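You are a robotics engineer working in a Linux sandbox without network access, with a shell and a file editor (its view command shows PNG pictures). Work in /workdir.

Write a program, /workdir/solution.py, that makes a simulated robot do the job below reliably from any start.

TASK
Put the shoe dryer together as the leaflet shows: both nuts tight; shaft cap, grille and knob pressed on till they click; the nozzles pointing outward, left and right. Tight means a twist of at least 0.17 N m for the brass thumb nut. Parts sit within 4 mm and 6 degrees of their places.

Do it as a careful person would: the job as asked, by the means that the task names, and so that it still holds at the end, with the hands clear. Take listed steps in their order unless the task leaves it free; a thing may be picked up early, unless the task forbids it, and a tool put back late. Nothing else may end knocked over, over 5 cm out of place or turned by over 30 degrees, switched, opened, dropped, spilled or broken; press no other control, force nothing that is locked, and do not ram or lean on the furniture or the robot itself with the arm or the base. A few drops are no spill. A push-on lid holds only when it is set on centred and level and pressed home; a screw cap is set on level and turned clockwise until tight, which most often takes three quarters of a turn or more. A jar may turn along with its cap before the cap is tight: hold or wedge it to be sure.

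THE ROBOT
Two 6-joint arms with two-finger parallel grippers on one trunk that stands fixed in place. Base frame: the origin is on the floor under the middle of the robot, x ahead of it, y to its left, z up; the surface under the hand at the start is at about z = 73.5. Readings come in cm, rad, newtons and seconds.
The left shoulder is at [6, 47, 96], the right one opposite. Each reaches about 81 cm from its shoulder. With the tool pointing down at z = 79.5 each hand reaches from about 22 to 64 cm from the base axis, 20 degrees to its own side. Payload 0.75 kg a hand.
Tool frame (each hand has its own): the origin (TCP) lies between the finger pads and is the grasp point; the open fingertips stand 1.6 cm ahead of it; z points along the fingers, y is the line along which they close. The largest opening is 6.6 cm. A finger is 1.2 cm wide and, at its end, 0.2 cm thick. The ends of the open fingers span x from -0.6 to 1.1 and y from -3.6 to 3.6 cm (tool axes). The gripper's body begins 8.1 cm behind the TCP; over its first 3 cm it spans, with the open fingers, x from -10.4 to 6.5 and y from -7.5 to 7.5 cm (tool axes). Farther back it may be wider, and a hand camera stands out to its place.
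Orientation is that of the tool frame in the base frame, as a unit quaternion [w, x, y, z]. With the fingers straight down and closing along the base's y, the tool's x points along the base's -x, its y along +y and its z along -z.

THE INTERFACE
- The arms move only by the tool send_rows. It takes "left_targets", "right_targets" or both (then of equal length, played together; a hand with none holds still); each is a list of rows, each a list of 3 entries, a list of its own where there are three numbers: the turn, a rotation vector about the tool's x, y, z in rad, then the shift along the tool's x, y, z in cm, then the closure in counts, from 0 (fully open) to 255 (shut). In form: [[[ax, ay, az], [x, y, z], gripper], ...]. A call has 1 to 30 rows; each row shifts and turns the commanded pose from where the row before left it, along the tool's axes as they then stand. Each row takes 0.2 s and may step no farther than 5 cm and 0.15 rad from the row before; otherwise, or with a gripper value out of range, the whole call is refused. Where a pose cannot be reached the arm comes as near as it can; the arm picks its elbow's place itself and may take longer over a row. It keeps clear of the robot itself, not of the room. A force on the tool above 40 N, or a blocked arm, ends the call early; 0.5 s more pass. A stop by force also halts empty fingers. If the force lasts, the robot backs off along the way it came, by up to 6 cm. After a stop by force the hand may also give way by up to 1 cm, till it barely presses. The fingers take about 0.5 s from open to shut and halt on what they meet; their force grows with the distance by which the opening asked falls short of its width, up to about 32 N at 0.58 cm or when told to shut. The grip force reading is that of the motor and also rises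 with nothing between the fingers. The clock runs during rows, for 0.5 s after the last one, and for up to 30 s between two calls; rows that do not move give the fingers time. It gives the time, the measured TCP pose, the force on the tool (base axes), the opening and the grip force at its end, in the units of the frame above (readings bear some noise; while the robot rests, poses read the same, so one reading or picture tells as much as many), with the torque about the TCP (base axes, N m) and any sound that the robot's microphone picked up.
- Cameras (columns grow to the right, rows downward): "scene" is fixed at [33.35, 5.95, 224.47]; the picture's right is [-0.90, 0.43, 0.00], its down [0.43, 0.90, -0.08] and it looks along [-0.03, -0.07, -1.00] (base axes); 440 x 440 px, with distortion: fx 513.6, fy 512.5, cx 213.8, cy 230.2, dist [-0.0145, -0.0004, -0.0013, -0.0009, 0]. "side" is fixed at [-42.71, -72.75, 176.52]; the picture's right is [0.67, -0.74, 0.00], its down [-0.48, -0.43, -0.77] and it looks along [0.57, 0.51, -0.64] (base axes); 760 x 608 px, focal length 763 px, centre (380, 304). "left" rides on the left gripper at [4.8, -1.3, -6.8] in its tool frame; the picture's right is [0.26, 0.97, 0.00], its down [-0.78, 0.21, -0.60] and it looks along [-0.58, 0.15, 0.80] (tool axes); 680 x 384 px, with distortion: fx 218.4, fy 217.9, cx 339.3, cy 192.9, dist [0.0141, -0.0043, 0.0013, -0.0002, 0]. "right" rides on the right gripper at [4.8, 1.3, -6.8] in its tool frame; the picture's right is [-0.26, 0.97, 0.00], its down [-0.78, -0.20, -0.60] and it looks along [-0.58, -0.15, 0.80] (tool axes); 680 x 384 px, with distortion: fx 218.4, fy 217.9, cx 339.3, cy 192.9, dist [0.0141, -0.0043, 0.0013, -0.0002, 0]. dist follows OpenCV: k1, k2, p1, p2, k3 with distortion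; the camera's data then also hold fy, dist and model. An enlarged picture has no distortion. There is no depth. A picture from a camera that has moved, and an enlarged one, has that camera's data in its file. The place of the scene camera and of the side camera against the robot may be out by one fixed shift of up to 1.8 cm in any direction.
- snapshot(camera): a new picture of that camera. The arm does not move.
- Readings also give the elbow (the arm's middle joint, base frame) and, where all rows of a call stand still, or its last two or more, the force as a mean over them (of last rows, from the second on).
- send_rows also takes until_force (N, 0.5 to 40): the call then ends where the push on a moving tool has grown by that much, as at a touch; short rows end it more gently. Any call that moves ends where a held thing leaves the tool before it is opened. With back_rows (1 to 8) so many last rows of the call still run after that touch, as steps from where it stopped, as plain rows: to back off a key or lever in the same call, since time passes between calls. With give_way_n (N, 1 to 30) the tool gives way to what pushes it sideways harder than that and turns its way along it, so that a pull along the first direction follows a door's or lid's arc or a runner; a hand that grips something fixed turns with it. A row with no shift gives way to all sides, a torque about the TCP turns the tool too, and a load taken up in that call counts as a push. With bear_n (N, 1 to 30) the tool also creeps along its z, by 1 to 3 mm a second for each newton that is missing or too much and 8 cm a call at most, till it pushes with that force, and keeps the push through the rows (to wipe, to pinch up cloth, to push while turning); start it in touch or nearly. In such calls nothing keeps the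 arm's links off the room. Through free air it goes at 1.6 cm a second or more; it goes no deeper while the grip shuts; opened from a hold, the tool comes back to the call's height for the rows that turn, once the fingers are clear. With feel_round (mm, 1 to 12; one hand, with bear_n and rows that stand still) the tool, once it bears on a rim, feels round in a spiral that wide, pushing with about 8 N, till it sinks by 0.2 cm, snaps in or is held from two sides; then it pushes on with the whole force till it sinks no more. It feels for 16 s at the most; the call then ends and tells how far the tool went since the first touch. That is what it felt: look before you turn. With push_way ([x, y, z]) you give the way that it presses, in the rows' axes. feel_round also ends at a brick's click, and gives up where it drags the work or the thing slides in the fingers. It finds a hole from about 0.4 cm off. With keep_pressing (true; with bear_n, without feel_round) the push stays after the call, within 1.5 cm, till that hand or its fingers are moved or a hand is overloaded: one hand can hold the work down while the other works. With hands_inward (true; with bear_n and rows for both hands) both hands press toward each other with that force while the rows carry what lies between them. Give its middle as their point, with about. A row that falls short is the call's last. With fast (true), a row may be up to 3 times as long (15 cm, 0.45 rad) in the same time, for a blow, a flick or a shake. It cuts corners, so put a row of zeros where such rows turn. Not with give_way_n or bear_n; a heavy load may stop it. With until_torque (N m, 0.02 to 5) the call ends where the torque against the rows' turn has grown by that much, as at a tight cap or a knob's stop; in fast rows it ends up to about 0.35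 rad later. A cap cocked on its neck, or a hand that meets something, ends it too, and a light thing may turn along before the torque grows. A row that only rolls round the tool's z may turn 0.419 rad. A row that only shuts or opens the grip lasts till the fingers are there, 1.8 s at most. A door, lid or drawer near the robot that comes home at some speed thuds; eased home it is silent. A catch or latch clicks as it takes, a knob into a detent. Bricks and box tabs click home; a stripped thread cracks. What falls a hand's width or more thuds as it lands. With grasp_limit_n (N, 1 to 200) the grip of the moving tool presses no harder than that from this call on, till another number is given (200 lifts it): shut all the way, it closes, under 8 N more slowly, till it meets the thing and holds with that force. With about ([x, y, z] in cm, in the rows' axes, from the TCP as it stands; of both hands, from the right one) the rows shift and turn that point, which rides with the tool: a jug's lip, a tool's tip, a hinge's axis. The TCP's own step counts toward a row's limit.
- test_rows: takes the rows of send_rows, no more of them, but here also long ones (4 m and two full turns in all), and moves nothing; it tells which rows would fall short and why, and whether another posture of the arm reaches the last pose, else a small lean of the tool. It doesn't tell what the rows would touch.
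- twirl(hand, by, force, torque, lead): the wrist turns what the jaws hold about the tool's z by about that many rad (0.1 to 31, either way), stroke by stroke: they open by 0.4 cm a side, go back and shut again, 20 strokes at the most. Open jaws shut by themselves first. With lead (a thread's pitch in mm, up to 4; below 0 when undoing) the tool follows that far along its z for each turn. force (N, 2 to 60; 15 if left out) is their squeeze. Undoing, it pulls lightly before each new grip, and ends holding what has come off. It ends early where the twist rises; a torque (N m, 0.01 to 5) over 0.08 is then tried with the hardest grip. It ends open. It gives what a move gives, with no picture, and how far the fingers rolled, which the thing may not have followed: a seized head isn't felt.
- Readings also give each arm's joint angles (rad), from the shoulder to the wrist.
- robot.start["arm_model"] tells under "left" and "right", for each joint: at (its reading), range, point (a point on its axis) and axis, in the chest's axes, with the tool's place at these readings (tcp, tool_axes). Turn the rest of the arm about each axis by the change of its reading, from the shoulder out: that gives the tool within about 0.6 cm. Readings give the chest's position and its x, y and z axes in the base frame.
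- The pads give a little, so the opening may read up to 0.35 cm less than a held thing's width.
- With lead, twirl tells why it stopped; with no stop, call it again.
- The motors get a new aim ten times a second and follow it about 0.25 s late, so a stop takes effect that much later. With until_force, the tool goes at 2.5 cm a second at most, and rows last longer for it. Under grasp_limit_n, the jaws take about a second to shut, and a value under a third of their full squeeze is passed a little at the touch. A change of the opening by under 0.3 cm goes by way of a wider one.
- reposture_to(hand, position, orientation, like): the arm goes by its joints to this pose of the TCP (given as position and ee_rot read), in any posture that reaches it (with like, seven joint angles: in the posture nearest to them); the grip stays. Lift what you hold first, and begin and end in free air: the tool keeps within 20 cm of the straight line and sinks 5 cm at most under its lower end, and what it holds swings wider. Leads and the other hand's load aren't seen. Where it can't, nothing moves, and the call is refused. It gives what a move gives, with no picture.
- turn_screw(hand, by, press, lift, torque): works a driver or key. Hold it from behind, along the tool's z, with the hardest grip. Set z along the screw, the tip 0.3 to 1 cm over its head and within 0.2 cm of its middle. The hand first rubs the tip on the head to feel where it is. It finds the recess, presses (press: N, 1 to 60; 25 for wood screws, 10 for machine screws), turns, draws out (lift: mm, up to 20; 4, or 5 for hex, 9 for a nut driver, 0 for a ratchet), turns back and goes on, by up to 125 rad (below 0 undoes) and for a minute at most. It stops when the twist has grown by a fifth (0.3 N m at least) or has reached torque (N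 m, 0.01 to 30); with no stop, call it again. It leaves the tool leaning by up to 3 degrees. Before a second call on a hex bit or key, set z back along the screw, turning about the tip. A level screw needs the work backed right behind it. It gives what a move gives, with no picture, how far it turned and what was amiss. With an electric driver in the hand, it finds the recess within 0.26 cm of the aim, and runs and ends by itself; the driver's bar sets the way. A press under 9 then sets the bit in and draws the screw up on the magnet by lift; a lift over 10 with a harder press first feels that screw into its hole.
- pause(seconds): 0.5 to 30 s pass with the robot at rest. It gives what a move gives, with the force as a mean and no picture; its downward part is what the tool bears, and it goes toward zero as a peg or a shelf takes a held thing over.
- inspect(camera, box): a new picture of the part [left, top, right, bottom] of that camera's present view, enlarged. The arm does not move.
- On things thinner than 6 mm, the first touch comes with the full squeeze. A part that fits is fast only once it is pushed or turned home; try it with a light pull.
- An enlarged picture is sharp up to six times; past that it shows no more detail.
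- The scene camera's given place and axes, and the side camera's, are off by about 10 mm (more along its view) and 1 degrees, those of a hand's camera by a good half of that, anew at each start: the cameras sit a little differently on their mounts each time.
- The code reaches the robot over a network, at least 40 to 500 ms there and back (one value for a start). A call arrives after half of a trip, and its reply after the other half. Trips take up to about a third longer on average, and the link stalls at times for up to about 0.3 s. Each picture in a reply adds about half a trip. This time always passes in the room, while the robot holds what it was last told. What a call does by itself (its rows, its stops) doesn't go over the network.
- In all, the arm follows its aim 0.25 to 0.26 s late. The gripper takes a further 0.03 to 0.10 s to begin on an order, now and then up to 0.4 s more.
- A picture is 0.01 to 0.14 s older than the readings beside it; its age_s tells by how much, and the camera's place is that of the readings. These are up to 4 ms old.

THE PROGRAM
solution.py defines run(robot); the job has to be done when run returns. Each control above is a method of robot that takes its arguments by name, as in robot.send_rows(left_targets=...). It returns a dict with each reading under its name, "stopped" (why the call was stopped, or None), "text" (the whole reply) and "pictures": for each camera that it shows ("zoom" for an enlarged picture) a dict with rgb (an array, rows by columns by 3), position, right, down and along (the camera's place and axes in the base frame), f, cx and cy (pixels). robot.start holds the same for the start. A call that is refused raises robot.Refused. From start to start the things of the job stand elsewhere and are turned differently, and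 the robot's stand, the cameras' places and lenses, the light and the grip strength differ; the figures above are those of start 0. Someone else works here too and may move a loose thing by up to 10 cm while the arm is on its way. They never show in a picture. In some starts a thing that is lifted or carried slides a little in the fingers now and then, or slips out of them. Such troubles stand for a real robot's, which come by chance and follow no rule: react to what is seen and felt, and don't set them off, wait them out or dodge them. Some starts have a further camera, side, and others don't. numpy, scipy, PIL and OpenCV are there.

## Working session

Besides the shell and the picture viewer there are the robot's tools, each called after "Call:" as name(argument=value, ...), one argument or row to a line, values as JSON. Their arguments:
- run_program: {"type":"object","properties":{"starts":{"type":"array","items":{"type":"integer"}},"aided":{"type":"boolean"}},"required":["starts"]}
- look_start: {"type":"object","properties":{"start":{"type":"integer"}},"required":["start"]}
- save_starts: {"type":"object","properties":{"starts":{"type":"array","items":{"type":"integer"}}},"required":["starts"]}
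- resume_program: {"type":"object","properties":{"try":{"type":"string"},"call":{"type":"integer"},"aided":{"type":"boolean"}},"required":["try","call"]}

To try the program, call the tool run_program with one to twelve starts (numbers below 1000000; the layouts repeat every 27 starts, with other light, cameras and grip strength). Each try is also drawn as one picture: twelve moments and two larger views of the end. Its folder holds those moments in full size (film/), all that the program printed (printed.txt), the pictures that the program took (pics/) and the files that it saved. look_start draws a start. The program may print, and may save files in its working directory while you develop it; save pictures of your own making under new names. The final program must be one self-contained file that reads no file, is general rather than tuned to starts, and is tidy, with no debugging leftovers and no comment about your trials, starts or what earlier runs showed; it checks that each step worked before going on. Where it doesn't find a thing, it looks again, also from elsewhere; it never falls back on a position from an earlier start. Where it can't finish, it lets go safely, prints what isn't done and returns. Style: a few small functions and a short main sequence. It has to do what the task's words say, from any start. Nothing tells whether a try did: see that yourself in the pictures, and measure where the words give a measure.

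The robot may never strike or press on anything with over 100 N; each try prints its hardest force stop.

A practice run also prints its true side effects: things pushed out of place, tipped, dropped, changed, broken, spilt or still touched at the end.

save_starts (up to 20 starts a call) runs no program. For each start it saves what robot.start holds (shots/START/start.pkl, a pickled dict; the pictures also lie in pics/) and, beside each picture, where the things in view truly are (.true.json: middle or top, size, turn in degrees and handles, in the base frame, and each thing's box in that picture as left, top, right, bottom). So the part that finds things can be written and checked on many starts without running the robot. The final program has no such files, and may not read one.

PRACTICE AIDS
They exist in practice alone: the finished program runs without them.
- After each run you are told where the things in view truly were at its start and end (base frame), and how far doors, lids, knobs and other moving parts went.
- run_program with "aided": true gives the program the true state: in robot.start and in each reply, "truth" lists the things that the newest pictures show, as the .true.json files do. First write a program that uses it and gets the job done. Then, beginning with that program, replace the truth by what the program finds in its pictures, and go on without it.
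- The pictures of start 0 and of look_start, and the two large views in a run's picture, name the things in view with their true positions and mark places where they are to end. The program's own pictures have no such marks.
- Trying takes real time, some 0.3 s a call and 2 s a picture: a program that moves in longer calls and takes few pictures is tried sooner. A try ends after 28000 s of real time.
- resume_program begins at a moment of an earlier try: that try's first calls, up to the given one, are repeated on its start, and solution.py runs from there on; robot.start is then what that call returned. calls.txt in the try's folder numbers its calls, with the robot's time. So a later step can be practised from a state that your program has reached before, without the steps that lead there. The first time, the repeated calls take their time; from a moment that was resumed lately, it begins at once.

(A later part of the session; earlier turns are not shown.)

```bash
cd /workdir && cat src/e_arm.py src/f_find.py
```

```text
# ---------------------------------------------------------------- moving and looking

OPEN = 6.6
STIFFNESS = np.array([300, 320, 170, 65, 65, 65]) * 100
STRIDE = np.array([3.5, 3.5, 4, 4, 4, 5.5]) * DEG


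class Trouble(Exception):
    """A step that did not work out; lost is a thing whose place is no longer known."""

    def __init__(self, text, lost=None):
        super().__init__(text)
        self.lost = lost


def closure_for(width):
    return round(255 * float(np.clip(1 - width / OPEN, 0, 1)))


def steps_between(a, b, size):
    count = max(1, math.ceil(np.max(np.abs(b - a) / size)))
    return [a + (b - a) * k / count for k in range(1, count + 1)]


def line(start, end, spacing):
    step = offset(end, start)
    count = max(1, math.ceil(norm(step[:3]) / spacing), math.ceil(norm(step[3:]) / 0.14))
    return [nudged(start, step * k / count, start[:3, 3]) for k in range(1, count + 1)]


def zoom_box(view, middle, radius):
    """The part of a view that holds a ball, or None where enlarging gains little."""
    half = max(radius * view.f / max(view.local(middle)[2], 1), view.size[1] / 12) * view.size / view.size[1]
    if half[1] > 0.4 * view.size[1]:
        return None
    at = np.clip(view.pixels(middle), half, view.size - 1 - half)
    return [int(v) for v in np.round(np.r_[at - half, at + half])]


class Arm:
    """One arm. Poses given to it and by it are true ones; joint angles are as read."""

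    def __init__(self, robot, side, calibration, bench):
        self.robot, self.side, self.calibration, self.bench = robot, side, calibration, bench
        self.chain, self.lens = calibration.chains[side], robot.start["pictures"][side]
        self.lag, self.stiction = np.zeros(6), np.array([0.13, 1.2, 0.3, 0.15, 0.22, 0.15]) * DEG
        self.closure, self.load, self.held, self.match, self.snapped = 0, None, None, 0.0, False
        self.note(robot.start)

    def note(self, reply):
        self.reply = reply
        self.q = self.chain.joints(read_pose(reply, self.side))
        self.width = reply[self.side + "_grip_width"]
        self.force = np.array(reply[self.side + "_contact_force"])
        self.twist = -np.dot(reply[self.side + "_moment"], self.chain.tool(self.q)[:3, 2])
        for sound in re.findall("snap|click|pop", " ".join(re.findall("heard:.*", reply["text"]))):
            self.snapped = sound != "pop"
            self.bench.hear(self.snapped, self.tool()[:3, 3])
        if self.load:
            self.load.T = self.tool() @ self.held

    def tool(self, q=None):
        q = self.q if q is None else q
        return self.chain.tool(q + self.calibration.errors(self.side, q))

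    def joints_for(self, T):
        q = self.chain.joints(T)
        return q - self.calibration.errors(self.side, q - self.calibration.errors(self.side, q))

    def send(self, aims, **options):
        """Send the commanded poses that follow the present one as rows."""
        rows, last = [], self.chain.tool(self.q + self.lag)
        for aim in aims:
            for T in line(last, aim, 4.5):
                step, last = inv(last) @ T, T
                rows.append([turn_of(step[:3, :3]).tolist(), step[:3, 3].tolist(), self.closure])
        for k in range(0, len(rows), 30):
            if self.play_rows(rows[k:k + 30], **options):
                break
        return self.reply["stopped"]

    def play_rows(self, rows, **options):
        self.note(self.robot.send_rows(**{self.side + "_targets": rows}, **options))
        if self.load and self.width < min(0.7 * GRIPS[self.load.kind].width - 0.4, 2.0):
            thing, self.load, self.lag = self.load, None, np.zeros(6)
            raise Trouble(f"the {thing.kind} is not in the fingers", thing)
        return self.reply["stopped"]

    def play(self, q):
        """How far each joint's aim has to lead before friction lets it follow."""
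        lever = norm(self.chain.links(q)[1][:2] - self.chain.shoulder[:2])
        return self.stiction * (1, 0.23 + 0.0154 * lever, 1, 1, 1, 1)

    def follow(self, path, **options):
        """Go through these joint angles, leading each joint by its play."""
        lag, last, run, aims = self.lag, self.q, np.zeros(6), [self.chain.tool(self.q + self.lag)]
        for q in path:
            run, play = np.where(run * (q - last) >= 0, run, 0) + q - last, self.play(q)
            lag = lag.clip(-play, play)
            lag = lag + (np.sign(run) * play - lag) * np.clip(abs(run) / (0.12 * DEG) - 0.3, 0, 1)
            aims.append(self.chain.tool(q + lag))
            last = q
        stopped = self.send(aims[1:], **options)
        if stopped and "row's line" not in self.reply["text"]:
            self.lag = np.zeros(6)
        elif stopped:
            way = unit(aims[-1][:3, 3] - aims[-2][:3, 3])
            here = self.chain.tool(self.q)[:3, 3]
            aim = min(aims[1:], key=lambda T: norm(T[:3, 3] - here))
            self.lag = self.chain.joints(shifted(aim, way * (way @ (here - aim[:3, 3])))) - self.q
        else:
            reversed_ = (abs(run) > 1.5 * DEG) & (self.lag * np.sign(run) < -0.6 * play)
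            self.stiction += 0.15 * reversed_ * np.clip((last - self.q) * np.sign(run), -self.stiction, 0.5 * DEG)
            self.lag = np.where(abs(run) > DEG, lag, np.clip(last + lag - self.q, -play, play))
        return stopped

    def lead(self, change):
        """Change the joints' aims by this much."""
        aim = self.q + self.lag + change
        self.lag = np.zeros(6) if self.send([self.chain.tool(aim)]) else aim - self.q

    def nudge(self, step, pivot):
        self.lead(self.joints_for(nudged(self.tool(), step, pivot)) - self.joints_for(self.tool()))

    def bear(self, force, point):
        """One step toward bearing on a point of the tool with this force and no other."""
        self.lead(0.7 * self.chain.levers(self.q, point) @ (self.force - force) / STIFFNESS)

    def relax(self):
        self.lead(-self.lag)

    def glide(self, T, spacing=2.0, **options):
        return self.follow([self.joints_for(P) for P in line(self.tool(), T, spacing)], **options)

    def swing(self, T):
        return self.follow(steps_between(self.q, self.joints_for(T), STRIDE))

    def pivoted(self, q, point, place):
        """These joint angles, with the wrist bent to bring a point of the tool over a place."""
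        levers = self.chain.levers(q, point)[3:5, :2]
        return q + np.r_[0, 0, 0, np.linalg.solve(levers.T, (place - carry(self.tool(q), point))[:2]), 0]

    def sweep(self, spin, point, place, **options):
        """Turn the last joint to this angle while the wrist keeps a point of the tool over a place."""
        path = steps_between(self.q, np.r_[self.q[:5], spin], 0.131)
        return self.follow([self.pivoted(q, point, place) for q in path], **options)

    def ease(self, T, force):
        """Go straight to T unless something holds the tool back; tell how far is left."""
        for _ in range(4):
            before = norm((T - self.tool())[:3, 3])
            stopped = self.glide(T, 0.5, until_force=force)
            left = norm((T - self.tool())[:3, 3])
            print("   ease", round(before, 2), "left", round(left, 2), self.force, str(stopped)[:40])  #dbg
            if left < 0.2 or stopped and before - left < 0.25:
                break
        return left

    def grip(self, width):
        self.closure = closure_for(width)
        self.play_rows([[[0, 0, 0], [0, 0, 0], self.closure]] * 2)

    def hulls(self, q):
        """Solids that stand for the hand and the arm."""
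        elbow, wrist, tool = self.chain.links(q)
        hulls = [hull.moved(tool) for hull in finger_hulls(self.width, 0.5) + PALM_HULLS]
        for a, b in ((self.chain.shoulder, elbow), (elbow, wrist)):
            hulls += rod(5, -4, norm(b - a) + 4).moved(pose(a, between(UP, b - a))).hulls
        return hulls

    def camera(self):
        return self.calibration.camera(self.side, self.q)

    def look(self, middle=None, radius=None, kind=View):
        """The hand camera's whole view, or the enlarged part round a ball."""
        height, width = self.lens["rgb"].shape[:2]
        box = None if middle is None else zoom_box(Lens(self.lens, self.camera()), middle, radius)
        picture = self.robot.inspect(camera=self.side, box=box or [0, 0, width, height])["pictures"]["zoom"]
        fingers = finger_hulls(self.width + 0.3 * bool(self.load), 0.1)
        return kind(picture, self.camera(), [hull.moved(self.tool()) for hull in fingers])

    def find_fingers(self):
        """Measure how the camera sits on the hand."""
        for radius, reach, depths in ((99, 1.5, np.arange(-5, 6) * 0.5), (3.5, 0.2, [0])):
            shape, tool = finger_edges(self.width), self.tool()
            view = self.look(carry(tool, (0, 0, 1)), radius)
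            view.blockers = []
            fits = [locate(shape, [view], shifted(tool, d * view.camera[:3, 2]), doubt(0.6, 0.8), reach) for d in depths]
            fit = refine(shape, [view], max(fits, key=lambda f: f.score).T, tool, doubt(0.6, 0.8))
            print(self.side, "fingers", round(fit.score, 2), offset(fit.T, tool, (0, 0, 1.6))[:3])  #dbg
            if fit.score < 0.66:
                return False
            self.calibration.see_fingers(self.side, view, fit)
        return True


# ---------------------------------------------------------------- finding things

TINTS = {  # hue, saturation and brightness, measured against the table's wood
    "orange": ((-74, -48), (0.65, 9), (-9, 9)),
    "yellow": ((-100, -73), (0.52, 9), (-9, 9)),
    "red": ((-46, -15), (0.42, 9), (-9, 9)),
    "green": ((-195, -150), (0.1, 9), (-9, 9)),
    "blue": ((-250, -210), (0.15, 9), (-9, 9)),
    "white": ((-270, 90), (0, 0.24), (0.15, 9)),
    "glare": ((-270, 90), (0, 0.6), (0.45, 9)),
    "grey": ((-270, 90), (0, 0.2), (-9, 0.2)),
    "black": ((-270, 90), (0, 0.45), (-9, -0.75)),
    "beech": ((-75, -50), (0.375, 0.62), (-0.15, 9)),
}

Kind = collections.namedtuple("Kind", "count tints yaws foot least")
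KINDS = {
    "housing": Kind(1, "grey black", range(0, 180, 6), FEET, 0.22),
    "lid": Kind(1, "white", range(0, 180, 6), 0, 0.17),
    "long tube": Kind(2, "grey black", [0], 0, 0.33),
    "nozzle": Kind(4, "orange", range(0, 360, 24), 0, 0.2),
    "short tube": Kind(2, "grey black", [0], 0, 0.38),
    "filter": Kind(2, "blue white", range(0, 180, 15), 0.6, 0.42),
    "pot": Kind(2, "green white", [0], 0, 0.27),
    "fan": Kind(1, "yellow", [0], 0, 0.35),
    "grille": Kind(1, "grey black", [0], 0, 0.38),
    "nut": Kind(2, "yellow white glare", [0], 0, 0.4),
    "knob": Kind(1, "white", [0], 0, 0.3),
    "cap": Kind(1, "red", [0], 0, 0.42),
    "rack": Kind(1, "beech", range(0, 180, 6), 0, 0.17),
}
FALLEN = {  # which of its own directions points down when a thing does not stand
    "nozzle": [(0.05, 0.977, 0.207), (0.05, -0.977, 0.207), (-0.4, 0, 0.92)],
    "long tube": [(1, 0, 0)], "short tube": [(1, 0, 0)], "pot": [(1, 0, 0)],
    "lid": [(0, 0.42, -0.91), (0, -0.42, -0.91), (0.28, 0, -0.96), (-0.28, 0, -0.96)],
}
ANY_WAY = [(math.sin(a) * math.cos(b), math.sin(a) * math.sin(b), -math.cos(a))
           for a, count in ((0.3, 6), (1.2, 10), (1.65, 12), (2.1, 10), (2.6, 6)) for b in np.arange(count) * 2 * math.pi / count]
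BENCH = (17.5, 81), (-72, 66)


def table_grid(spacing, x=BENCH[0], y=BENCH[1], z=TABLE):
    return np.stack(np.meshgrid(np.arange(*x, spacing), np.arange(*y, spacing), [z], indexing="ij"), -1)[:, :, 0]


class Survey(View):
    """A wide view that is searched by colour and shape."""

    def __init__(self, picture, camera, blockers=()):
        super().__init__(picture, camera, blockers)
        self.open = np.ones(self.rgb.shape[:2], np.uint8)
        self.backdrop = np.zeros(self.open.shape, bool)
        self.claim(self.blockers)
        light = np.log(cv2.GaussianBlur(self.rgb.astype(np.float32), (0, 0), 0.8) + 8)
        grid = table_grid(1.5, (26, 66)).reshape(-1, 3)
        seen = self.sample(light, self.pixels(grid[self.free(grid)])[None])[0]
        warmth = seen[:, 0] - seen[:, 2]
        red, green, blue = cv2.split(light - np.median(seen[warmth >= np.quantile(warmth, 0.35)], 0).astype(np.float32))
        a, b = red - green + 0.17, blue - (red + green) / 2 - 0.3
        self.strange = np.hypot(a - 0.17, b + 0.3)
        colour = cv2.merge([(np.degrees(np.arctan2(b, a)) + 270) % 360 - 270, np.hypot(a, b), (red + green + blue) / 3])
        self.masks = {name: cv2.inRange(colour, *zip(*ranges)) // 255 for name, ranges in TINTS.items()}
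        self.edge, self.level, self.ghosts = BENCH[0][0], 0.0, []

    def claim(self, hulls):
        """Keep later searches off these solids."""
        for hull in hulls:
            if self.local(hull.corners)[:, 2].min() > 0.5:
                cv2.fillConvexPoly(self.open, cv2.convexHull(self.pixels(hull.corners).round().astype(np.int32)), 0)

    def paint(self, tints):
        mask = functools.reduce(cv2.max, [self.masks[name] for name in tints.split()])
        return (mask * self.open * ~self.backdrop).astype(np.float32)

    def from_above(self, image, grid):
        return self.sample(image, self.pixels(grid)) * self.inside(grid)

    def table_edge(self):
        """How near to the robot the table's wood comes."""
        grid = table_grid(0.5, (15, 40), (-50, 50))
        strange = np.quantile(self.sample(self.strange, self.pixels(grid)), 0.3, axis=1)
        return grid[np.argmax(strange < 0.06), 0, 0]

    def claim_backdrop(self):
        """Keep later searches off the wall, the leaflet and other broad things."""
        scale = self.f / (self.eye[2] - TABLE)
        other = cv2.morphologyEx((self.strange > 0.15).astype(np.uint8), cv2.MORPH_OPEN, np.ones((3, 3)))
        other = cv2.morphologyEx(other, cv2.MORPH_CLOSE, np.ones((round(scale),) * 2)) * self.open
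        core = cv2.distanceTransform(other, cv2.DIST_L2, 3) > 4.5 * scale
        self.backdrop = (cv2.distanceTransform((~core).astype(np.uint8), cv2.DIST_L2, 3) < 7 * scale) & (other > 0)

    def blobs(self, paint, radius, z, near, count):
        """Places at the height z where patches of paint of about this radius lie."""
        grid = table_grid(0.4, z=z)
        top = self.from_above(paint, grid) * (grid[..., 0] > self.edge - 1)
        size = radius / 0.4
        blob = cv2.GaussianBlur(top, (0, 0), 0.45 * size) - 0.9 * cv2.GaussianBlur(top, (0, 0), 1.1 * size)
        blob *= np.interp(abs(grid[..., 1]), (46, 54), (1, 0.6 if radius < 1.3 else 0.9))
        if near is not None:
            blob *= norm(grid[..., :2] - near[0][:2], axis=2) < near[1]
        least = max(0.03, 0.2 * blob.max())
        while count and blob.max() > least:
            row, column = np.unravel_index(blob.argmax(), blob.shape)
            cv2.circle(blob, (int(column), int(row)), int(5 + 0.6 * size), 0, -1)
            count -= 1
            yield grid[row, column]

    def search(self, kind, downs, near):
        """Likely fits of this kind of thing, resting in these ways; near is a place and a distance."""
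        shape, paint, guesses = SHAPES[kind], self.paint(KINDS[kind].tints), []
        girth = np.ptp(shape.corners, axis=0).prod() ** (1 / 3) / 2 * (1.5 if shape.radius > 10 else 1)
        spare = 2 if shape.radius > 10 else 7 if kind in ("nozzle", "filter") else 18
        reach, propped = 1.5 + (0.8 if "tube" in kind else 0.45) * shape.radius, downs is ANY_WAY
        for down in downs:
            rest = resting(kind, pose(axes=between(np.array(down), -UP)), self.level or None)
            middle = carry(rest, shape.middle)
            for place in self.blobs(paint, girth, middle[2], near, 4 if propped else 3 * KINDS[kind].count + spare):
                found = []
                for yaw in KINDS[kind].yaws if down[2] == -1 or kind == "lid" else range(0, 360, 24):
                    T = flat(*place, yaw * DEG) @ pose(-middle) @ rest
                    found += [(score, self.grounded(kind, S, T)) for score, S
                              in self.best_shifts(shape, T, reach, 2, paint)]
                guesses += distinct(found, 3)
        guesses = distinct(guesses, 60 if propped else 5 * KINDS[kind].count + spare - 2)
        slips = (0, -7.1, 7.1) if kind == "rack" else [0]
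        fits = [refine(shape, [self], T, T, self.unsure(kind, T)) for _, S in guesses for x in slips for T in [S @ flat(x, 0, 0)]]
        for fit in fits:
            fit.score *= 0.8 if propped else 1
        return [self.facing(kind, fit) for fit in fits] if kind in ("housing", "lid") else fits

    def unsure(self, kind, T):
        if self.level:
            return doubt((3, 3, 1), (10, 10, 30))
        if kind == "nozzle":
            return doubt((3, 3, 0.3), (3, 3, 30) if T[2, 2] > 0.99 else (8, 8, 30))
        return doubt((3, 3, 0.02), (0.05, 0.05, 10))

    def facing(self, kind, fit):
        """Of a fit and its half turn, the one on which the timer's side is right."""
        ways = [fit.T, fit.T @ flat(0, 0, 0, math.pi)]
        T = max(ways, key=lambda T: refine(MARKS[kind], [self], T, T, doubt(0.05, 0.1), (3, 2)).score)
        return refine(SHAPES[kind], [self], T, T, self.unsure(kind, T), (3, 2))

    def grounded(self, kind, seen, rest):
        """The attitude rest, moved level to where the pose seen lies in the picture."""
        middle = carry(rest, SHAPES[kind].middle)
        return shifted(rest, self.on_level(self.pixels(carry(seen, SHAPES[kind].middle)), middle[2]) - middle)

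    def merit(self, kind, fit, paint):
        share = self.sample(paint, self.pixels(carry(fit.T, SHAPES[kind].body))[None]).mean()
        if kind == "rack":
            share = 0.5 + 0.2 * share
        elif kind in ("nut", "knob"):
            hole = refine(MARKS["nut"], [self], fit.T, fit.T, doubt(0.08, 0.1), (3, 2)).score
            share = min(share, 0.35 + 0.6 * (hole if kind == "nut" else 1 - hole))
        elif kind == "long tube":
            share *= np.interp(angle_between(self.eye - fit.T[:3, 3], fit.T[:3, 2]), (0.05, 0.16), (0.58, 1))
        belied = sum(ghost.kind == kind and norm(ghost.T[:3, 3] - fit.T[:3, 3]) < 1.5 for ghost in self.ghosts)
        return fit.score * min(1, share / 0.7) * min(1, fit.count / 45) * 0.75 ** belied

    def take(self, kind, count, near=None):
        """Up to count poses of this kind of thing, standing or else fallen; they are claimed."""
        fits = self.search(kind, [-UP] + FALLEN["nozzle"] * (kind == "nozzle"), near)
        found = self.choose(kind, count, fits, 0.47 if kind == "nozzle" else KINDS[kind].least)
        if len(found) < count and kind in FALLEN:
            fits += self.search(kind, ANY_WAY if kind == "nozzle" else FALLEN[kind], near)
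            found += self.choose(kind, count - len(found), fits, KINDS[kind].least)
        return found

    def choose(self, kind, count, fits, least):
        found = []
        while fits and len(found) < count:
            paint = self.paint(KINDS[kind].tints)
            merits = [self.merit(kind, fit, paint) * (1 - 0.002 * abs(fit.T[1, 3])) for fit in fits]
            if max(merits) < least:
                break
            found.append(fits[np.argmax(merits)].T)
            print("  found", kind, round(max(merits), 2), found[-1][:3, 3], round(found[-1][2, 2], 2))  #dbg
            hulls = [hull.moved(found[-1]) for hull in SHAPES[kind].hulls]
            self.claim(hulls)
            self.blockers += hulls
        return found

    def clutter(self, grid):
        """Over a grid on the table: guessed heights of what is not known, and where the wood is bare."""
        cell = grid[1, 0, 0] - grid[0, 0, 0]
        seen = cv2.erode(self.from_above(self.open, grid), np.ones((round(1.4 / cell),) * 2))
        seen &= grid[..., 0] > self.edge + 1
        other = (self.from_above(self.strange, grid) > 0.13) * seen
        other = cv2.morphologyEx(other, cv2.MORPH_OPEN, np.ones((round(0.8 / cell),) * 2))
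        depth = cell * cv2.distanceTransform(cv2.morphologyEx(other, cv2.MORPH_CLOSE, np.ones((7, 7))), cv2.DIST_L2, 3)
        broad = self.from_above(self.backdrop.astype(np.uint8), grid) * seen
        heights = np.where(broad, 4 * cv2.dilate(depth, np.ones((round(4 / cell),) * 2)), 4 * depth).clip(0, 32)
        return (TABLE - 0.1 + heights).astype(np.float32), self.inside(grid) & (grid[..., 0] > self.edge + 1)


def resting(kind, T, foot=None):
    """T, raised or lowered till the thing stands on the table."""
    foot = -0.2 if kind == "nozzle" and T[2, 2] < 0.5 else KINDS[kind].foot if foot is None else foot
    return shifted(T, UP * (TABLE + foot - carry(T, SHAPES[kind].corners)[:, 2].min()))
```

```bash
cd /workdir && cat src/h_bench.py src/g_plan.py
```

```text
# ---------------------------------------------------------------- planning moves

Slot = collections.namedtuple("Slot", "kind place rim")
SLOTS = {  # each part's place on the housing, and the height at which it first meets its seat
    "fan": [Slot("fan", flat(0, 0, 1.8), 4.75)],
    "cap": [Slot("cap", flat(0, 0, 4.0), 4.75)],
    "filter": [Slot("filter", flat(x, y, 0.6, math.pi / 2), 3.4) for x, y in GUIDES],
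    "pot": [Slot("pot", flat(x, y, 0.6), 1.5) for x, y in RINGS],
    "lid": [Slot("lid", flat(0, 0, RIM), 7.85)],
    "nut": [Slot("nut", flat(x, y, DECK + THREAD), 7.85) for x, y in STUDS],
    "grille": [Slot("grille", flat(0, 0, DECK - 0.28), DECK)],
    "knob": [Slot("knob", flat(*TIMER, DECK), 7.3)],
    "tube": [Slot("long tube" if y > 0 else "short tube", flat(x, y, DECK), 8.6) for x, y in SPIGOTS],
    "nozzle": [Slot("nozzle", flat(x, y, z - 2.3, math.pi * (x < 0)), z)
               for x, y in SPIGOTS for z in [DECK + (14.2 if y > 0 else 8.2)]],
}
ALL_SLOTS = [slot for slots in SLOTS.values() for slot in slots]
Move = collections.namedtuple("Move", "cost thing side pick goal slot")
NO_MOVE = Move(np.inf, None, None, None, None, None)


def cheapest(moves):
    return min(moves, key=lambda move: move.cost, default=NO_MOVE)


def tippy(kind, T):
    return TIPPY.get(kind, 0) * (T[2, 2] > 0.9)


def box_gaps(T, points):
    """How far the points lie outside the footprint of a housing at T."""
    local = abs((points - T[..., None, :2, 3]) @ T[..., :2, :2]) - (13.5, 7.5)
    return norm(np.maximum(local, 0), axis=-1) + np.minimum(local.max(-1), 0)


class Bench:
    """What stands where, and how it can be moved."""

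    def __init__(self, chains):
        self.chains, self.things, self.reserved, self.failed, self.ghosts = chains, [], [], [], []
        self.ground, self.table = np.full(Terrain.SIZE, TABLE - 0.1, np.float32), np.zeros(Terrain.SIZE, bool)
        self.grid = table_grid(Terrain.CELL, *[(a + 0.1, a + Terrain.CELL * n) for a, n in zip(Terrain.LOW, Terrain.SIZE)])

    def all(self, kind):
        return [thing for thing in self.things if thing.kind == kind]

    def loose(self, kind=None):
        return [t for t in self.things if t.kind in GRIPS and t.slot is None and kind in (None, t.kind)]

    def missing(self, kind):
        return KINDS[kind].count - len(self.all(kind))

    @property
    def housing(self):
        return self.all("housing")[0]

    def fitted(self, slot):
        return next((thing for thing in self.things if thing.slot is slot), None)

    def on_housing(self, thing):
        return box_gaps(self.housing.T, thing.middle()[None, :2])[0] < 0.5

    def aloft(self, thing):
        """Whether a thing lies on the housing or, being the lid, on anything else."""
        return self.on_housing(thing) or thing.kind == "lid" and thing.T[2, 3] > TABLE + 0.6

    def hear(self, snapped, place):
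        """Note that the snap-on part nearest to a place has gone home, or come off."""
        thing = min((t for t in self.things if t.kind in SNAPPING), key=lambda t: norm(t.middle() - place), default=None)
        if thing and thing.slot:
            thing.fast = snapped

    def furnish(self):
        """Add the filters' stand, and lift what stands on the rack."""
        filters = self.all("filter")
        if len(filters) == 2 and not self.all("stand") and norm(filters[0].middle() - filters[1].middle()) < 6:
            x, y, _ = (filters[0].middle() + filters[1].middle()) / 2
            self.things.append(Thing("stand", flat(x, y, TABLE, yaw_of(filters[0].T))))
        for rack, thing in itertools.product(self.all("rack"), self.loose()):
            if (abs(carry(inv(rack.T), thing.T[:3, 3])) < (12.9, 2.7, 2)).all() and thing.T[2, 2] > 0.98:
                thing.T[2, 3] = TABLE + 0.8

    def terrain(self, *without):
        hulls = [hull for thing in self.things if thing not in without for hull in thing.hulls()]
        return Terrain(self.ground, PLATFORM.hulls + hulls, self.failed)

    def options(self, kind, T, terrain, extra=0):
        return {side: best_turns(chain, kind, T, terrain, extra) for side, chain in self.chains.items()}

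    def seatings(self, kind, goal, terrain, extra=0):
        """Per arm, the cost of seating a part with each grip."""
        leans = np.arccos(-grips_of(kind)[:, 0, 2, 2].clip(-1, 1))
        return {side: cost + leans for side, (cost, _) in self.options(kind, goal, terrain, extra).items()}

    def strokes(self, T, terrain):
        """The best way to spin a nut at T: its cost, the arm, the tool's first pose and the free angle."""
        spins, ways = np.linspace(-2.7, 2.7, 19), []
        for (side, chain), lean in itertools.product(self.chains.items(), (0, 3, 6)):
            x, y, _ = T[:3, 3] - chain.shoulder
            axis = pose(T[:3, 3] + 0.65 * UP, about_z(math.atan2(y, x)) @ about_y(-lean * DEG) @ DOWNWARD)
            tools = np.array([axis @ flat(0, 0, 0, spin) @ pose(-PADS) for spin in spins])
            cost = efforts(chain, tools, terrain, 3.8)
            ways += [(cost[k:k + n + 1].mean() + lean / 2 + 20 / n, side, tools[k], spins[k + n] - spins[k])
                     for n in (13, 10, 7, 4) for k in range(len(spins) - n)]
        return min(ways, key=lambda way: way[0])

    def joined(self, thing, picks, puts, goal, slot=None):
        moves = []
        for side, (cost, tools) in picks.items():
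            best = np.argmin(cost + puts[side])
            moves.append(Move(cost[best] + puts[side][best], thing, side, tools[best], goal, slot))
        return cheapest(moves)

    def direct(self, thing, slot, terrain):
        goal = self.housing.T @ slot.place
        return self.joined(thing, self.options(thing.kind, thing.T, terrain),
                           self.seatings(thing.kind, goal, terrain), goal, slot)

    def relay(self, thing, slot, terrain):
        """The best move to a free seat, in any turn, from which the thing can go on to the slot."""
        kind, moves = thing.kind, []
        picks, seats = self.options(kind, thing.T, terrain), self.seatings(kind, self.housing.T @ slot.place, terrain)
        for other, yaw in itertools.product(ALL_SLOTS, range(0, 360, 45) if kind == "nozzle" else [0]):
            stop = other._replace(place=other.place @ flat(0, 0, 0, yaw * DEG))
            if other.kind == kind and not self.fitted(other) and norm(self.housing.T @ stop.place - thing.T) > 0.6:
                puts = self.seatings(kind, self.housing.T @ stop.place, terrain)
                move = self.joined(thing, picks, puts, self.housing.T @ stop.place, stop)
                moves.append(move._replace(cost=move.cost + min((puts[side] + seats[side]).min() for side in SIDES)))
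        return cheapest(moves)

    def free_spots(self, thing, terrain, shun):
        """Roomy places on the table within easy reach, with what speaks against each."""
        bare = (terrain.levels[0] < TABLE) & self.table
        for T in self.reserved:
            bare &= box_gaps(T, self.grid[..., :2]) > 1.5
        room = Terrain.CELL * cv2.distanceTransform(bare.astype(np.uint8), cv2.DIST_L2, 3)[::8, ::8]
        places = self.grid[::8, ::8]
        room = room - norm(thing.shape.corners[:, :2], axis=1).max()
        far = np.min([norm(places - chain.shoulder, axis=2) for chain in self.chains.values()], 0)
        cost = 6 / room.clip(0.1, 6) + 0.15 * np.maximum(far - 60, 0) + 0.3 * np.maximum(27 - places[..., 0], 0)
        cost[(room < 1.0) | (abs(places[..., 1]) > 54) | (far > 72)] = np.inf
        for place in shun:
            cost += 0.5 * np.maximum(16 - norm(places[..., :2] - place[:2], axis=2), 0)
        while np.isfinite(cost.min()):
            best = np.unravel_index(cost.argmin(), cost.shape)
            yield cost[best], places[best]
            cost[norm(places - places[best], axis=2) < 6] = np.inf

    def detour(self, thing, goals, terrain, shun=()):
        """The best move to a spot on the table from which the thing can go on to one of the goals."""
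        kind, moves = thing.kind, []
        picks = self.options(kind, thing.T, terrain)
        if not any(np.isfinite(cost).any() for cost, _ in picks.values()):
            return NO_MOVE
        seats = [self.seatings(kind, goal, terrain) for goal in goals]
        for against, place in itertools.islice(self.free_spots(thing, terrain, shun), 24 if kind != "nozzle" else 9):
            for rest in rests_of(kind):
                T = resting(kind, shifted(rest, place), 0)
                puts = {side: cost for side, (cost, _) in self.options(kind, T, terrain).items()}
                move = self.joined(thing, picks, puts, T)
                onward = min((puts[side] + seat[side]).min() for side in SIDES for seat in seats)
                moves.append(move._replace(cost=move.cost + against + min(onward, 30 - 11 * T[2, 2]) + tippy(kind, T)))
        return cheapest(moves)

    def parking(self, thing, chain, held):
        """Where a held thing can be set down; if need be, just as it hangs in the hand."""
        terrain = self.terrain(thing)
        spots = [(against + tippy(thing.kind, rest), resting(thing.kind, shifted(rest, place), 0))
                 for against, place in itertools.islice(self.free_spots(thing, terrain, ()), 16)
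                 for rest in rests_of(thing.kind)]
        spots += [(against + 25, resting(thing.kind, pose(spot[:3, 3], about_z(yaw * DEG) @ DOWNWARD @ held[:3, :3]), 0.6))
                  for against, spot in spots[::len(rests_of(thing.kind))] for yaw in range(0, 360, 45)]
        turns = np.array([flat(0, 0, 0, a * DEG) for a in (range(0, 360, 12) if thing.kind in ROUND else [0])])
        return min(spots, key=lambda s: s[0] + efforts(chain, s[1] @ turns @ inv(held), terrain, opening(thing.kind)).min())[1]

    def goals(self, kind):
        base = self.reserved[-1] if self.reserved else self.housing.T
        return [base @ slot.place for slot in ALL_SLOTS if slot.kind == kind]

    def blocker(self, thing, goal, spared):
        """A loose thing that is in the way of picking this one up, or of seating it."""
        def possible(without):
            terrain = self.terrain(thing, *without)
            picks = self.options(thing.kind, thing.T, terrain)
            seats = [np.zeros(1)] if goal is None else self.seatings(thing.kind, goal, terrain).values()
            return min(cost.min() for cost, _ in picks.values()) + min(cost.min() for cost in seats) < 22

        ends = [thing.middle()] + ([] if goal is None else [goal[:3, 3]])
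        others = sorted((t for t in self.loose() if t not in spared and t.kind not in ("lid", "filter")),
                        key=lambda t: min(norm(t.middle() - end) for end in ends))[:8]
        if possible([]) or not possible(others):
            return None
        return next((t for t in others if possible([t])), None) or next(
            t for k, t in enumerate(others) if possible(others[:k + 1]))

    def aside(self, thing, shun, spared=()):
        """The next move toward getting a thing out of the way."""
        move = self.detour(thing, self.goals(thing.kind), self.terrain(thing), shun)
        other = None if move.cost < np.inf or len(spared) > 3 else self.blocker(thing, None, [thing, *spared])
        return self.aside(other, [thing.middle(), *shun], [thing, *spared]) if other else move

    def next_move(self, slot, brushed=()):
        """The next move toward filling a slot; if need be, one that brushes other loose parts."""
        goal, things = self.housing.T @ slot.place, self.loose(slot.kind)
        terrains = {thing: self.terrain(thing, *brushed) for thing in things}
        move = cheapest(self.direct(thing, slot, terrains[thing]) for thing in things)
        if move.cost < 16:
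            return move
        staged = cheapest(self.relay(thing, slot, terrains[thing]) for thing in things)
        if slot.kind not in TIPPY or staged.cost > 30:
            staged = cheapest([staged] + [self.detour(thing, [goal], terrains[thing]) for thing in things])
        if min(move.cost, staged.cost - 3) < 30:
            return move if move.cost < staged.cost + 3 else staged
        for thing in things:
            other = None if brushed else self.blocker(thing, goal, [thing])
            aside = self.aside(other, [thing.middle(), goal[:3, 3]], [thing]) if other else NO_MOVE
            if aside.cost < np.inf:
                return aside
        near = [t for t in self.loose() if min(norm(t.middle() - thing.middle()) for thing in things) < 9]
        best = cheapest([move, staged])
        return best if best.cost < np.inf or brushed else self.next_move(slot, near)

    def in_order(self, slots):
        """Those far from the arm that brings the parts first, and of these the low ones."""
        y = sum(thing.T[1, 3] for thing in self.loose(slots[0].kind))
        shoulder = self.chains["left" if y > 0 else "right"].shoulder
        return sorted(slots, key=lambda s: (-norm((self.housing.T @ s.place)[:2, 3] - shoulder[:2]) // 8, s.rim))

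    def toil(self, T, picks, cramps):
        """About what the job costs with the housing at T, given the costs of each pick and of each slot's tightness."""
        total = sum(min(self.strokes(T @ slot.place, None)[0], 60) for slot in SLOTS["nut"])
        for slot, cramp in zip(ALL_SLOTS, cramps):
            seats = self.seatings(slot.kind, T @ slot.place, None, cramp)
            direct = [(picks[thing][side][0] + seats[side]).min() for thing in self.loose(slot.kind) for side in SIDES]
            staged = min(seats[side].min() for side in SIDES) + (30 if slot.kind == "lid" else 12)
            total += 0.5 * min(*direct, staged, 100)
        return total

    def tugs(self, T, terrain):
        """The best way to slide the housing to T by the wall that leads."""
        way = (self.housing.T[:3, :3].T @ (T[:3, 3] - self.housing.T[:3, 3]))[:2]
        walls, moves = np.array([13.3, 7.3]), []
        front = np.argmax(abs(way) / walls)
        along = np.eye(2)[1 - front]
        for aside in (0, -1.3, 1.3, -2.6, 2.6):
            place = np.clip(way * walls[front] / abs(way[front]) + aside * along, 2 * along - walls, walls - 2 * along)
            grips = np.array([pinch(WALL, (*place, WALL.heights[0]), (turns + (1 - front) / 2) * math.pi, lean * DEG)
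                              for turns in (0, 1) for lean in range(-50, 51, 10)])
            for side, chain in self.chains.items():
                cost = efforts(chain, self.housing.T @ grips, terrain, 2.2) + efforts(chain, T @ grips, None, 2.2)
                tool = self.housing.T @ grips[cost.argmin()]
                moves.append(Move(cost.min() + 2 * abs(aside), self.housing, side, tool, T, None))
        return cheapest(moves)

    def swept(self, T):
        return [shifted(self.housing.T, k * (T - self.housing.T)[:3, 3]) for k in np.linspace(0, 1, 9)]

    def in_path(self, T, points):
        gaps = box_gaps(np.array(self.swept(T)), points[:, :2]).min(1)
        return gaps[1:].min() < min(gaps[0] - 0.1, 1.5)

    def best_site(self):
        """Where the housing should stand so that the arms can do every step."""
        start, fixed = self.housing.T, self.terrain(*self.loose(), *self.all("stand"))
        clear = self.terrain(self.housing, *self.loose(), *self.all("stand"))
        picks = {thing: self.options(thing.kind, thing.T, clear) for thing in self.loose()}
        box = Terrain(np.zeros_like(self.ground), self.housing.hulls())
        cramps = [crowding(start @ slot.place @ grips_of(slot.kind), box, opening(slot.kind)) for slot in ALL_SLOTS]
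        clutter = self.grid[::3, ::3][((self.ground > TABLE + 1) | ~self.table)[::3, ::3]]
        clutter = clutter[norm(clutter - start[:3, 3], axis=1) < 45]
        outlines = {t: carry(t.T, np.r_[t.shape.corners, t.shape.edges[::2, :3]]) for t in self.things if t is not self.housing}
        sites = []
        for dx, dy in itertools.product(np.arange(-24, 4, 2), np.arange(-18, 24, 2)):
            T = shifted(start, (dx, dy, 0))
            way = [t for t, points in outlines.items() if self.in_path(T, points)]
            if math.hypot(dx, dy) > 3 and all(t.kind in ROUND + ("nozzle",) for t in way) and not self.in_path(T, clutter):
                cost = 1 + 0.05 * math.hypot(dx, dy) + 2.5 * len(way) + 0.3 * self.tugs(T, fixed).cost
                sites += [(cost + self.toil(T, picks, cramps), T)] if cost < np.inf else []
        sites = sorted(sites, key=lambda site: site[0])[:14] + [(self.toil(start, picks, cramps), start)]
        return min(sites, key=lambda site: site[0] + self.shut_in(site[1]))[1]

    def shut_in(self, T):
        """A penalty for loose things that the closed housing at T would keep from being picked up."""
        hulls = [h for t in self.all("rack") for h in t.hulls()] + [h.moved(T) for h in SHAPES["closed housing"].hulls]
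        terrain = Terrain(self.ground, PLATFORM.hulls + hulls)
        near = [t for t in self.loose() if t.kind != "filter" and box_gaps(T, t.middle()[None, :2])[0] < 16
                and not self.in_path(T, carry(t.T, t.shape.corners))]
        costs = [min(cost.min() for cost, _ in self.options(t.kind, t.T, terrain).values()) for t in near]
        return sum(np.clip(cost - 5, 0, 40) for cost in costs)


# ---------------------------------------------------------------- planning grips

Grip = collections.namedtuple("Grip", "width heights depth floor aside", defaults=[0.38])
GRIPS = {  # what is pinched: its width, the heights to pinch at, how far out on the pads, the tips' lowest height
    "fan": Grip(5.4, [1.0], 0.9, 0.2),
    "cap": Grip(1.4, [0.75], 1.15, 0.25),
    "filter": Grip(0.8, [4.1], 0.8, 3.0),
    "pot": Grip(4.0, [2.9], 0.6, 1.5),
    "lid": Grip(5.1, [0.2], 1.45, 0.0),
    "nut": Grip(2.38, [1.1], 0.85, 0.25, 0.3),
    "grille": Grip(5.6, [0.75], 1.25, 0.38),
    "knob": Grip(2.4, [0.8], 1.1, 0.25),
    "long tube": Grip(3.4, [10.3, 8.0, 5.0, 11.6], 0.6, 1.0),
    "short tube": Grip(3.4, [4.6, 2.6, 5.6], 0.6, 0.8),
    "nozzle": Grip(3.44, [1.6, 2.5], 0.7, 0.25),
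}
SPOUT = pose((1.9, 0, 5.6), about_y(63 * DEG))
PADS, TIPS, LENS = np.array([(0.3, 0, 1.05), (0.385, 0, 1.6), (4.8, 0, -6.8)])
THREAD = 0.6
WALL, STUB = Grip(0.4, [5.0], 0.6, 3.0), Grip(2.6, [1.5], 0.8, 0.65)
ROUND = ("fan", "cap", "pot", "nut", "grille", "knob", "long tube", "short tube")
TIPPY = {"filter": 15, "nozzle": 6}
SNAPPING = ("cap", "grille", "knob")
TOP_HEAVY = ("nozzle", "long tube", "short tube")
DOWNWARD = about_y(math.pi)


class Thing:
    """A thing on the bench; slot is where it has been fitted, fast whether it clicked or is tight."""

    def __init__(self, kind, T):
        self.kind, self.shape, self.T = kind, SHAPES[kind], T
        self.slot, self.fast, self.turned = None, False, 0.0

    def hulls(self, T=None):
        return [hull.moved(self.T if T is None else T) for hull in self.shape.hulls]

    def middle(self):
        return carry(self.T, self.shape.middle)


class Terrain:
    """A height map of the bench, widened by growing margins, and tool poses that led to trouble."""

    CELL, LOW, SIZE = 0.2, np.array([-4, -95]), np.array([520, 950])
    MARGINS = (0, 0.2, 0.4, 0.8, 1.2, 1.8, 2.6, 3.6)

    def __init__(self, ground, hulls, failed=()):
        top, self.failed = ground.copy(), failed
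        for hull in hulls:
            (i0, j0), (i1, j1) = self.cells(hull.corners.min(0)), self.cells(hull.corners.max(0)) + 1
            xy = self.LOW + self.CELL * (np.stack(np.mgrid[i0:i1, j0:j1], -1) + 0.5)
            planes = hull.planes[hull.planes[:, 2] > 0.05]
            roof = (-(xy @ planes[:, :2].T + planes[:, 3] - 0.1 * norm(planes[:, :2], axis=1)) / planes[:, 2]).min(-1)
            covered = np.zeros(roof.shape, np.uint8)
            cv2.fillConvexPoly(covered, cv2.convexHull((self.cells(hull.corners) - (i0, j0))[:, ::-1].astype(np.int32)), 1)
            np.maximum(top[i0:i1, j0:j1], np.minimum(roof, hull.corners[:, 2].max()) * covered, out=top[i0:i1, j0:j1])
        self.levels = [top]
        for k in range(1, round(self.MARGINS[-1] / self.CELL) + 1):
            top = cv2.dilate(top, cv2.getStructuringElement(cv2.MORPH_CROSS if k % 2 else cv2.MORPH_RECT, (3, 3)))
            if round(k * self.CELL, 1) in self.MARGINS:
                self.levels.append(top)

    @classmethod
    def cells(cls, points):
        return np.clip(((points[..., :2] - cls.LOW) / cls.CELL).astype(int), 0, cls.SIZE - 1)

    def clearance(self, points):
        """The level room round each set of points; below zero where one lies in something."""
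        index, z = self.cells(points) @ (self.SIZE[1], 1), points[..., 2]
        room = np.full(points.shape[:-2], -1.0)
        for margin, level in zip(self.MARGINS, self.levels):
            room[(z > level.take(index)).all(-1)] = margin
        return room


def carry_all(poses, points):
    return points @ np.swapaxes(poses[..., :3, :3], -1, -2) + poses[..., None, :3, 3]


def opening(kind, slack=None):
    return min(OPEN, GRIPS[kind].width + (slack or (0.7 if kind == "filter" else 1.1)))


def pinch(grip, place, yaw, lean):
    """The tool's pose whose pads meet at place, leaning about the line along which they close."""
    T = pose(place, about_z(yaw) @ about_y(lean) @ DOWNWARD) @ pose((-grip.aside, 0, -grip.depth))
    return shifted(T, UP * max(0, grip.floor - carry(T, hand_points(grip.width)[:12])[:, 2].min()))


@functools.cache
def grips_of(kind):
    """Tool poses in the thing's frame: one row for each way to hold it, one column for each
    turn of the thing that makes no difference."""
    grip, shape = GRIPS[kind], SHAPES[kind]
    leans = np.array([0, 7, 15, 22, 30, 37, 44, 50, 57, 65, 75, 90]) * DEG
    places, yaws, turns = [(0, 0, z) for z in grip.heights], [0], range(0, 360, 12)
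    if kind == "nozzle":
        yaws, turns = np.arange(0, 360, 15) * DEG, [0]
    elif kind == "filter":
        turns = [0, 180]
    elif kind == "lid":
        places, yaws, turns = [(0, k * 4.93, grip.heights[0]) for k in (-1, 1)], [0, math.pi], [0]
    grips = [pinch(grip, place, yaw, lean) for place in places for yaw in yaws for lean in np.r_[leans, -leans[1:]]]
    if kind == "nozzle":
        grips += [pinch(grip, places[0], yaw, a * DEG) for yaw in yaws[::2] for a in range(110, 251, 20)]
        grips += [SPOUT @ pinch(grip._replace(floor=-9), (0, 0, 0), yaw, a * DEG) for yaw in yaws for a in range(-135, 136, 15)
                  if abs(a) > 25 or math.sin(yaw) ** 2 < 0.1]
    skin = np.r_[hand_points(opening(kind, 1.8))[:48], hand_points(grip.width + 0.3)[48:]]
    if kind == "lid":
        grips += [pinch(STUB, (x, y, STUB.heights[0]), math.atan2(y, x) + k * math.pi / 2, lean * DEG)
                  for x, y in SPIGOTS for k in (-1, 1) for lean in range(-50, 51, 10)]
    else:
        grips = [G for G in grips if min(hull.gap(carry(G, skin)).min() for hull in shape.hulls) > 0.15
                 and carry(inv(G), shape.corners)[:, 2].min() > -6]
    return np.array([[flat(0, 0, 0, a * DEG) @ G for a in turns] for G in grips])


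@functools.cache
def drawbacks(kind):
    """A cost for grips that hold less surely, or that spoil the hand camera's view."""
    grips, shape = grips_of(kind), SHAPES[kind]
    if kind == "lid":
        return 2.0 * (abs(grips[..., 0, 3]) < 5)
    if "tube" in kind:
        to_lens = np.min([hull.gap(carry_all(grips, LENS[None]))[..., 0] for hull in shape.hulls], 0)
        foot = inv(grips)[..., :3, 3] - LENS
        return 0.8 * (4.6 - to_lens).clip(0) ** 2 + 9 * np.arctan2(foot[..., 0], foot[..., 2]).clip(0, 0.25)
    if kind != "nozzle":
        return 5 * (kind == "filter") * grips[..., 2, 0].clip(0)
    to_lens = norm(carry_all(inv(grips), shape.corners) - LENS, axis=-1).min(-1)
    fingers = carry_all(grips, hand_points(GRIPS[kind].width)[48:])
    to_fingers = np.min([hull.gap(fingers).min(-1) for hull in shape.hulls], 0)
    by_spout = carry_all(grips, PADS[None])[..., 0, 2] > 4.5
    return by_spout * (3 + 4 * abs(grips[..., 2, 1])) + (4.2 - to_lens).clip(0, 2) + 1.0 * (to_fingers < 0.22)


def rests_of(kind):
    """Attitudes in which a thing can be set down."""
    turns = [flat(0, 0, 0, a * DEG) for a in (range(0, 360, 45) if kind in ("nozzle", "filter", "lid") else [0])]
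    downs = FALLEN[kind][:2] if kind == "nozzle" else []
    return turns + [T @ pose(axes=between(np.array(down), -UP)) for T in turns for down in downs]


def backed(T, distance):
    return T @ pose((0, 0, -distance))


def crowding(tools, terrain, width):
    """A cost for the hand's nearness to things; infinite where it is blocked, or its way out is."""
    skin = hand_points(width)
    points = carry_all(tools, np.r_[skin, skin[skin[:, 2] < -14][::2] - (0, 0, 6)])
    points[..., 24:, 2] -= 0.4
    room = terrain.clearance(points)
    return np.where(room < 0.2, np.inf, 1.5 / (room + 0.1).clip(0.1))


def efforts(chain, tools, terrain, width):
    """What it costs to go to these tool poses; infinite where they are out of reach or blocked."""
    cost = chain.strain(tools) + 2.5 * (1 + tools[..., 2, 2]).clip(0) ** 0.5
    some = np.isfinite(cost)
    near = tools[some]
    cost[some] += 0.4 * (chain.strain(raised(near, 3)).clip(0, 9) + chain.strain(backed(near, 5)).clip(0, 9))
    if terrain is not None:
        cost[some] += np.where(terrain.clearance(chain.forearm(near)) < 2.6, np.inf, crowding(near, terrain, width))
        for T in terrain.failed:
            unlike = ((near - T) ** 2)[:, :3, :3].sum((1, 2))
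            cost[some] += 4 * np.exp(-unlike / 0.3) * (norm((near - T)[:, :3, 3], axis=1) < 7)
    return cost


def best_turns(chain, kind, T, terrain, extra=0):
    """For each grip of a thing at T: its least cost and the tool's pose for that."""
    tools = T @ grips_of(kind)
    cost = efforts(chain, tools, terrain, opening(kind)) + extra + drawbacks(kind)
    return cost.min(1), tools[np.arange(len(tools)), cost.argmin(1)]
```

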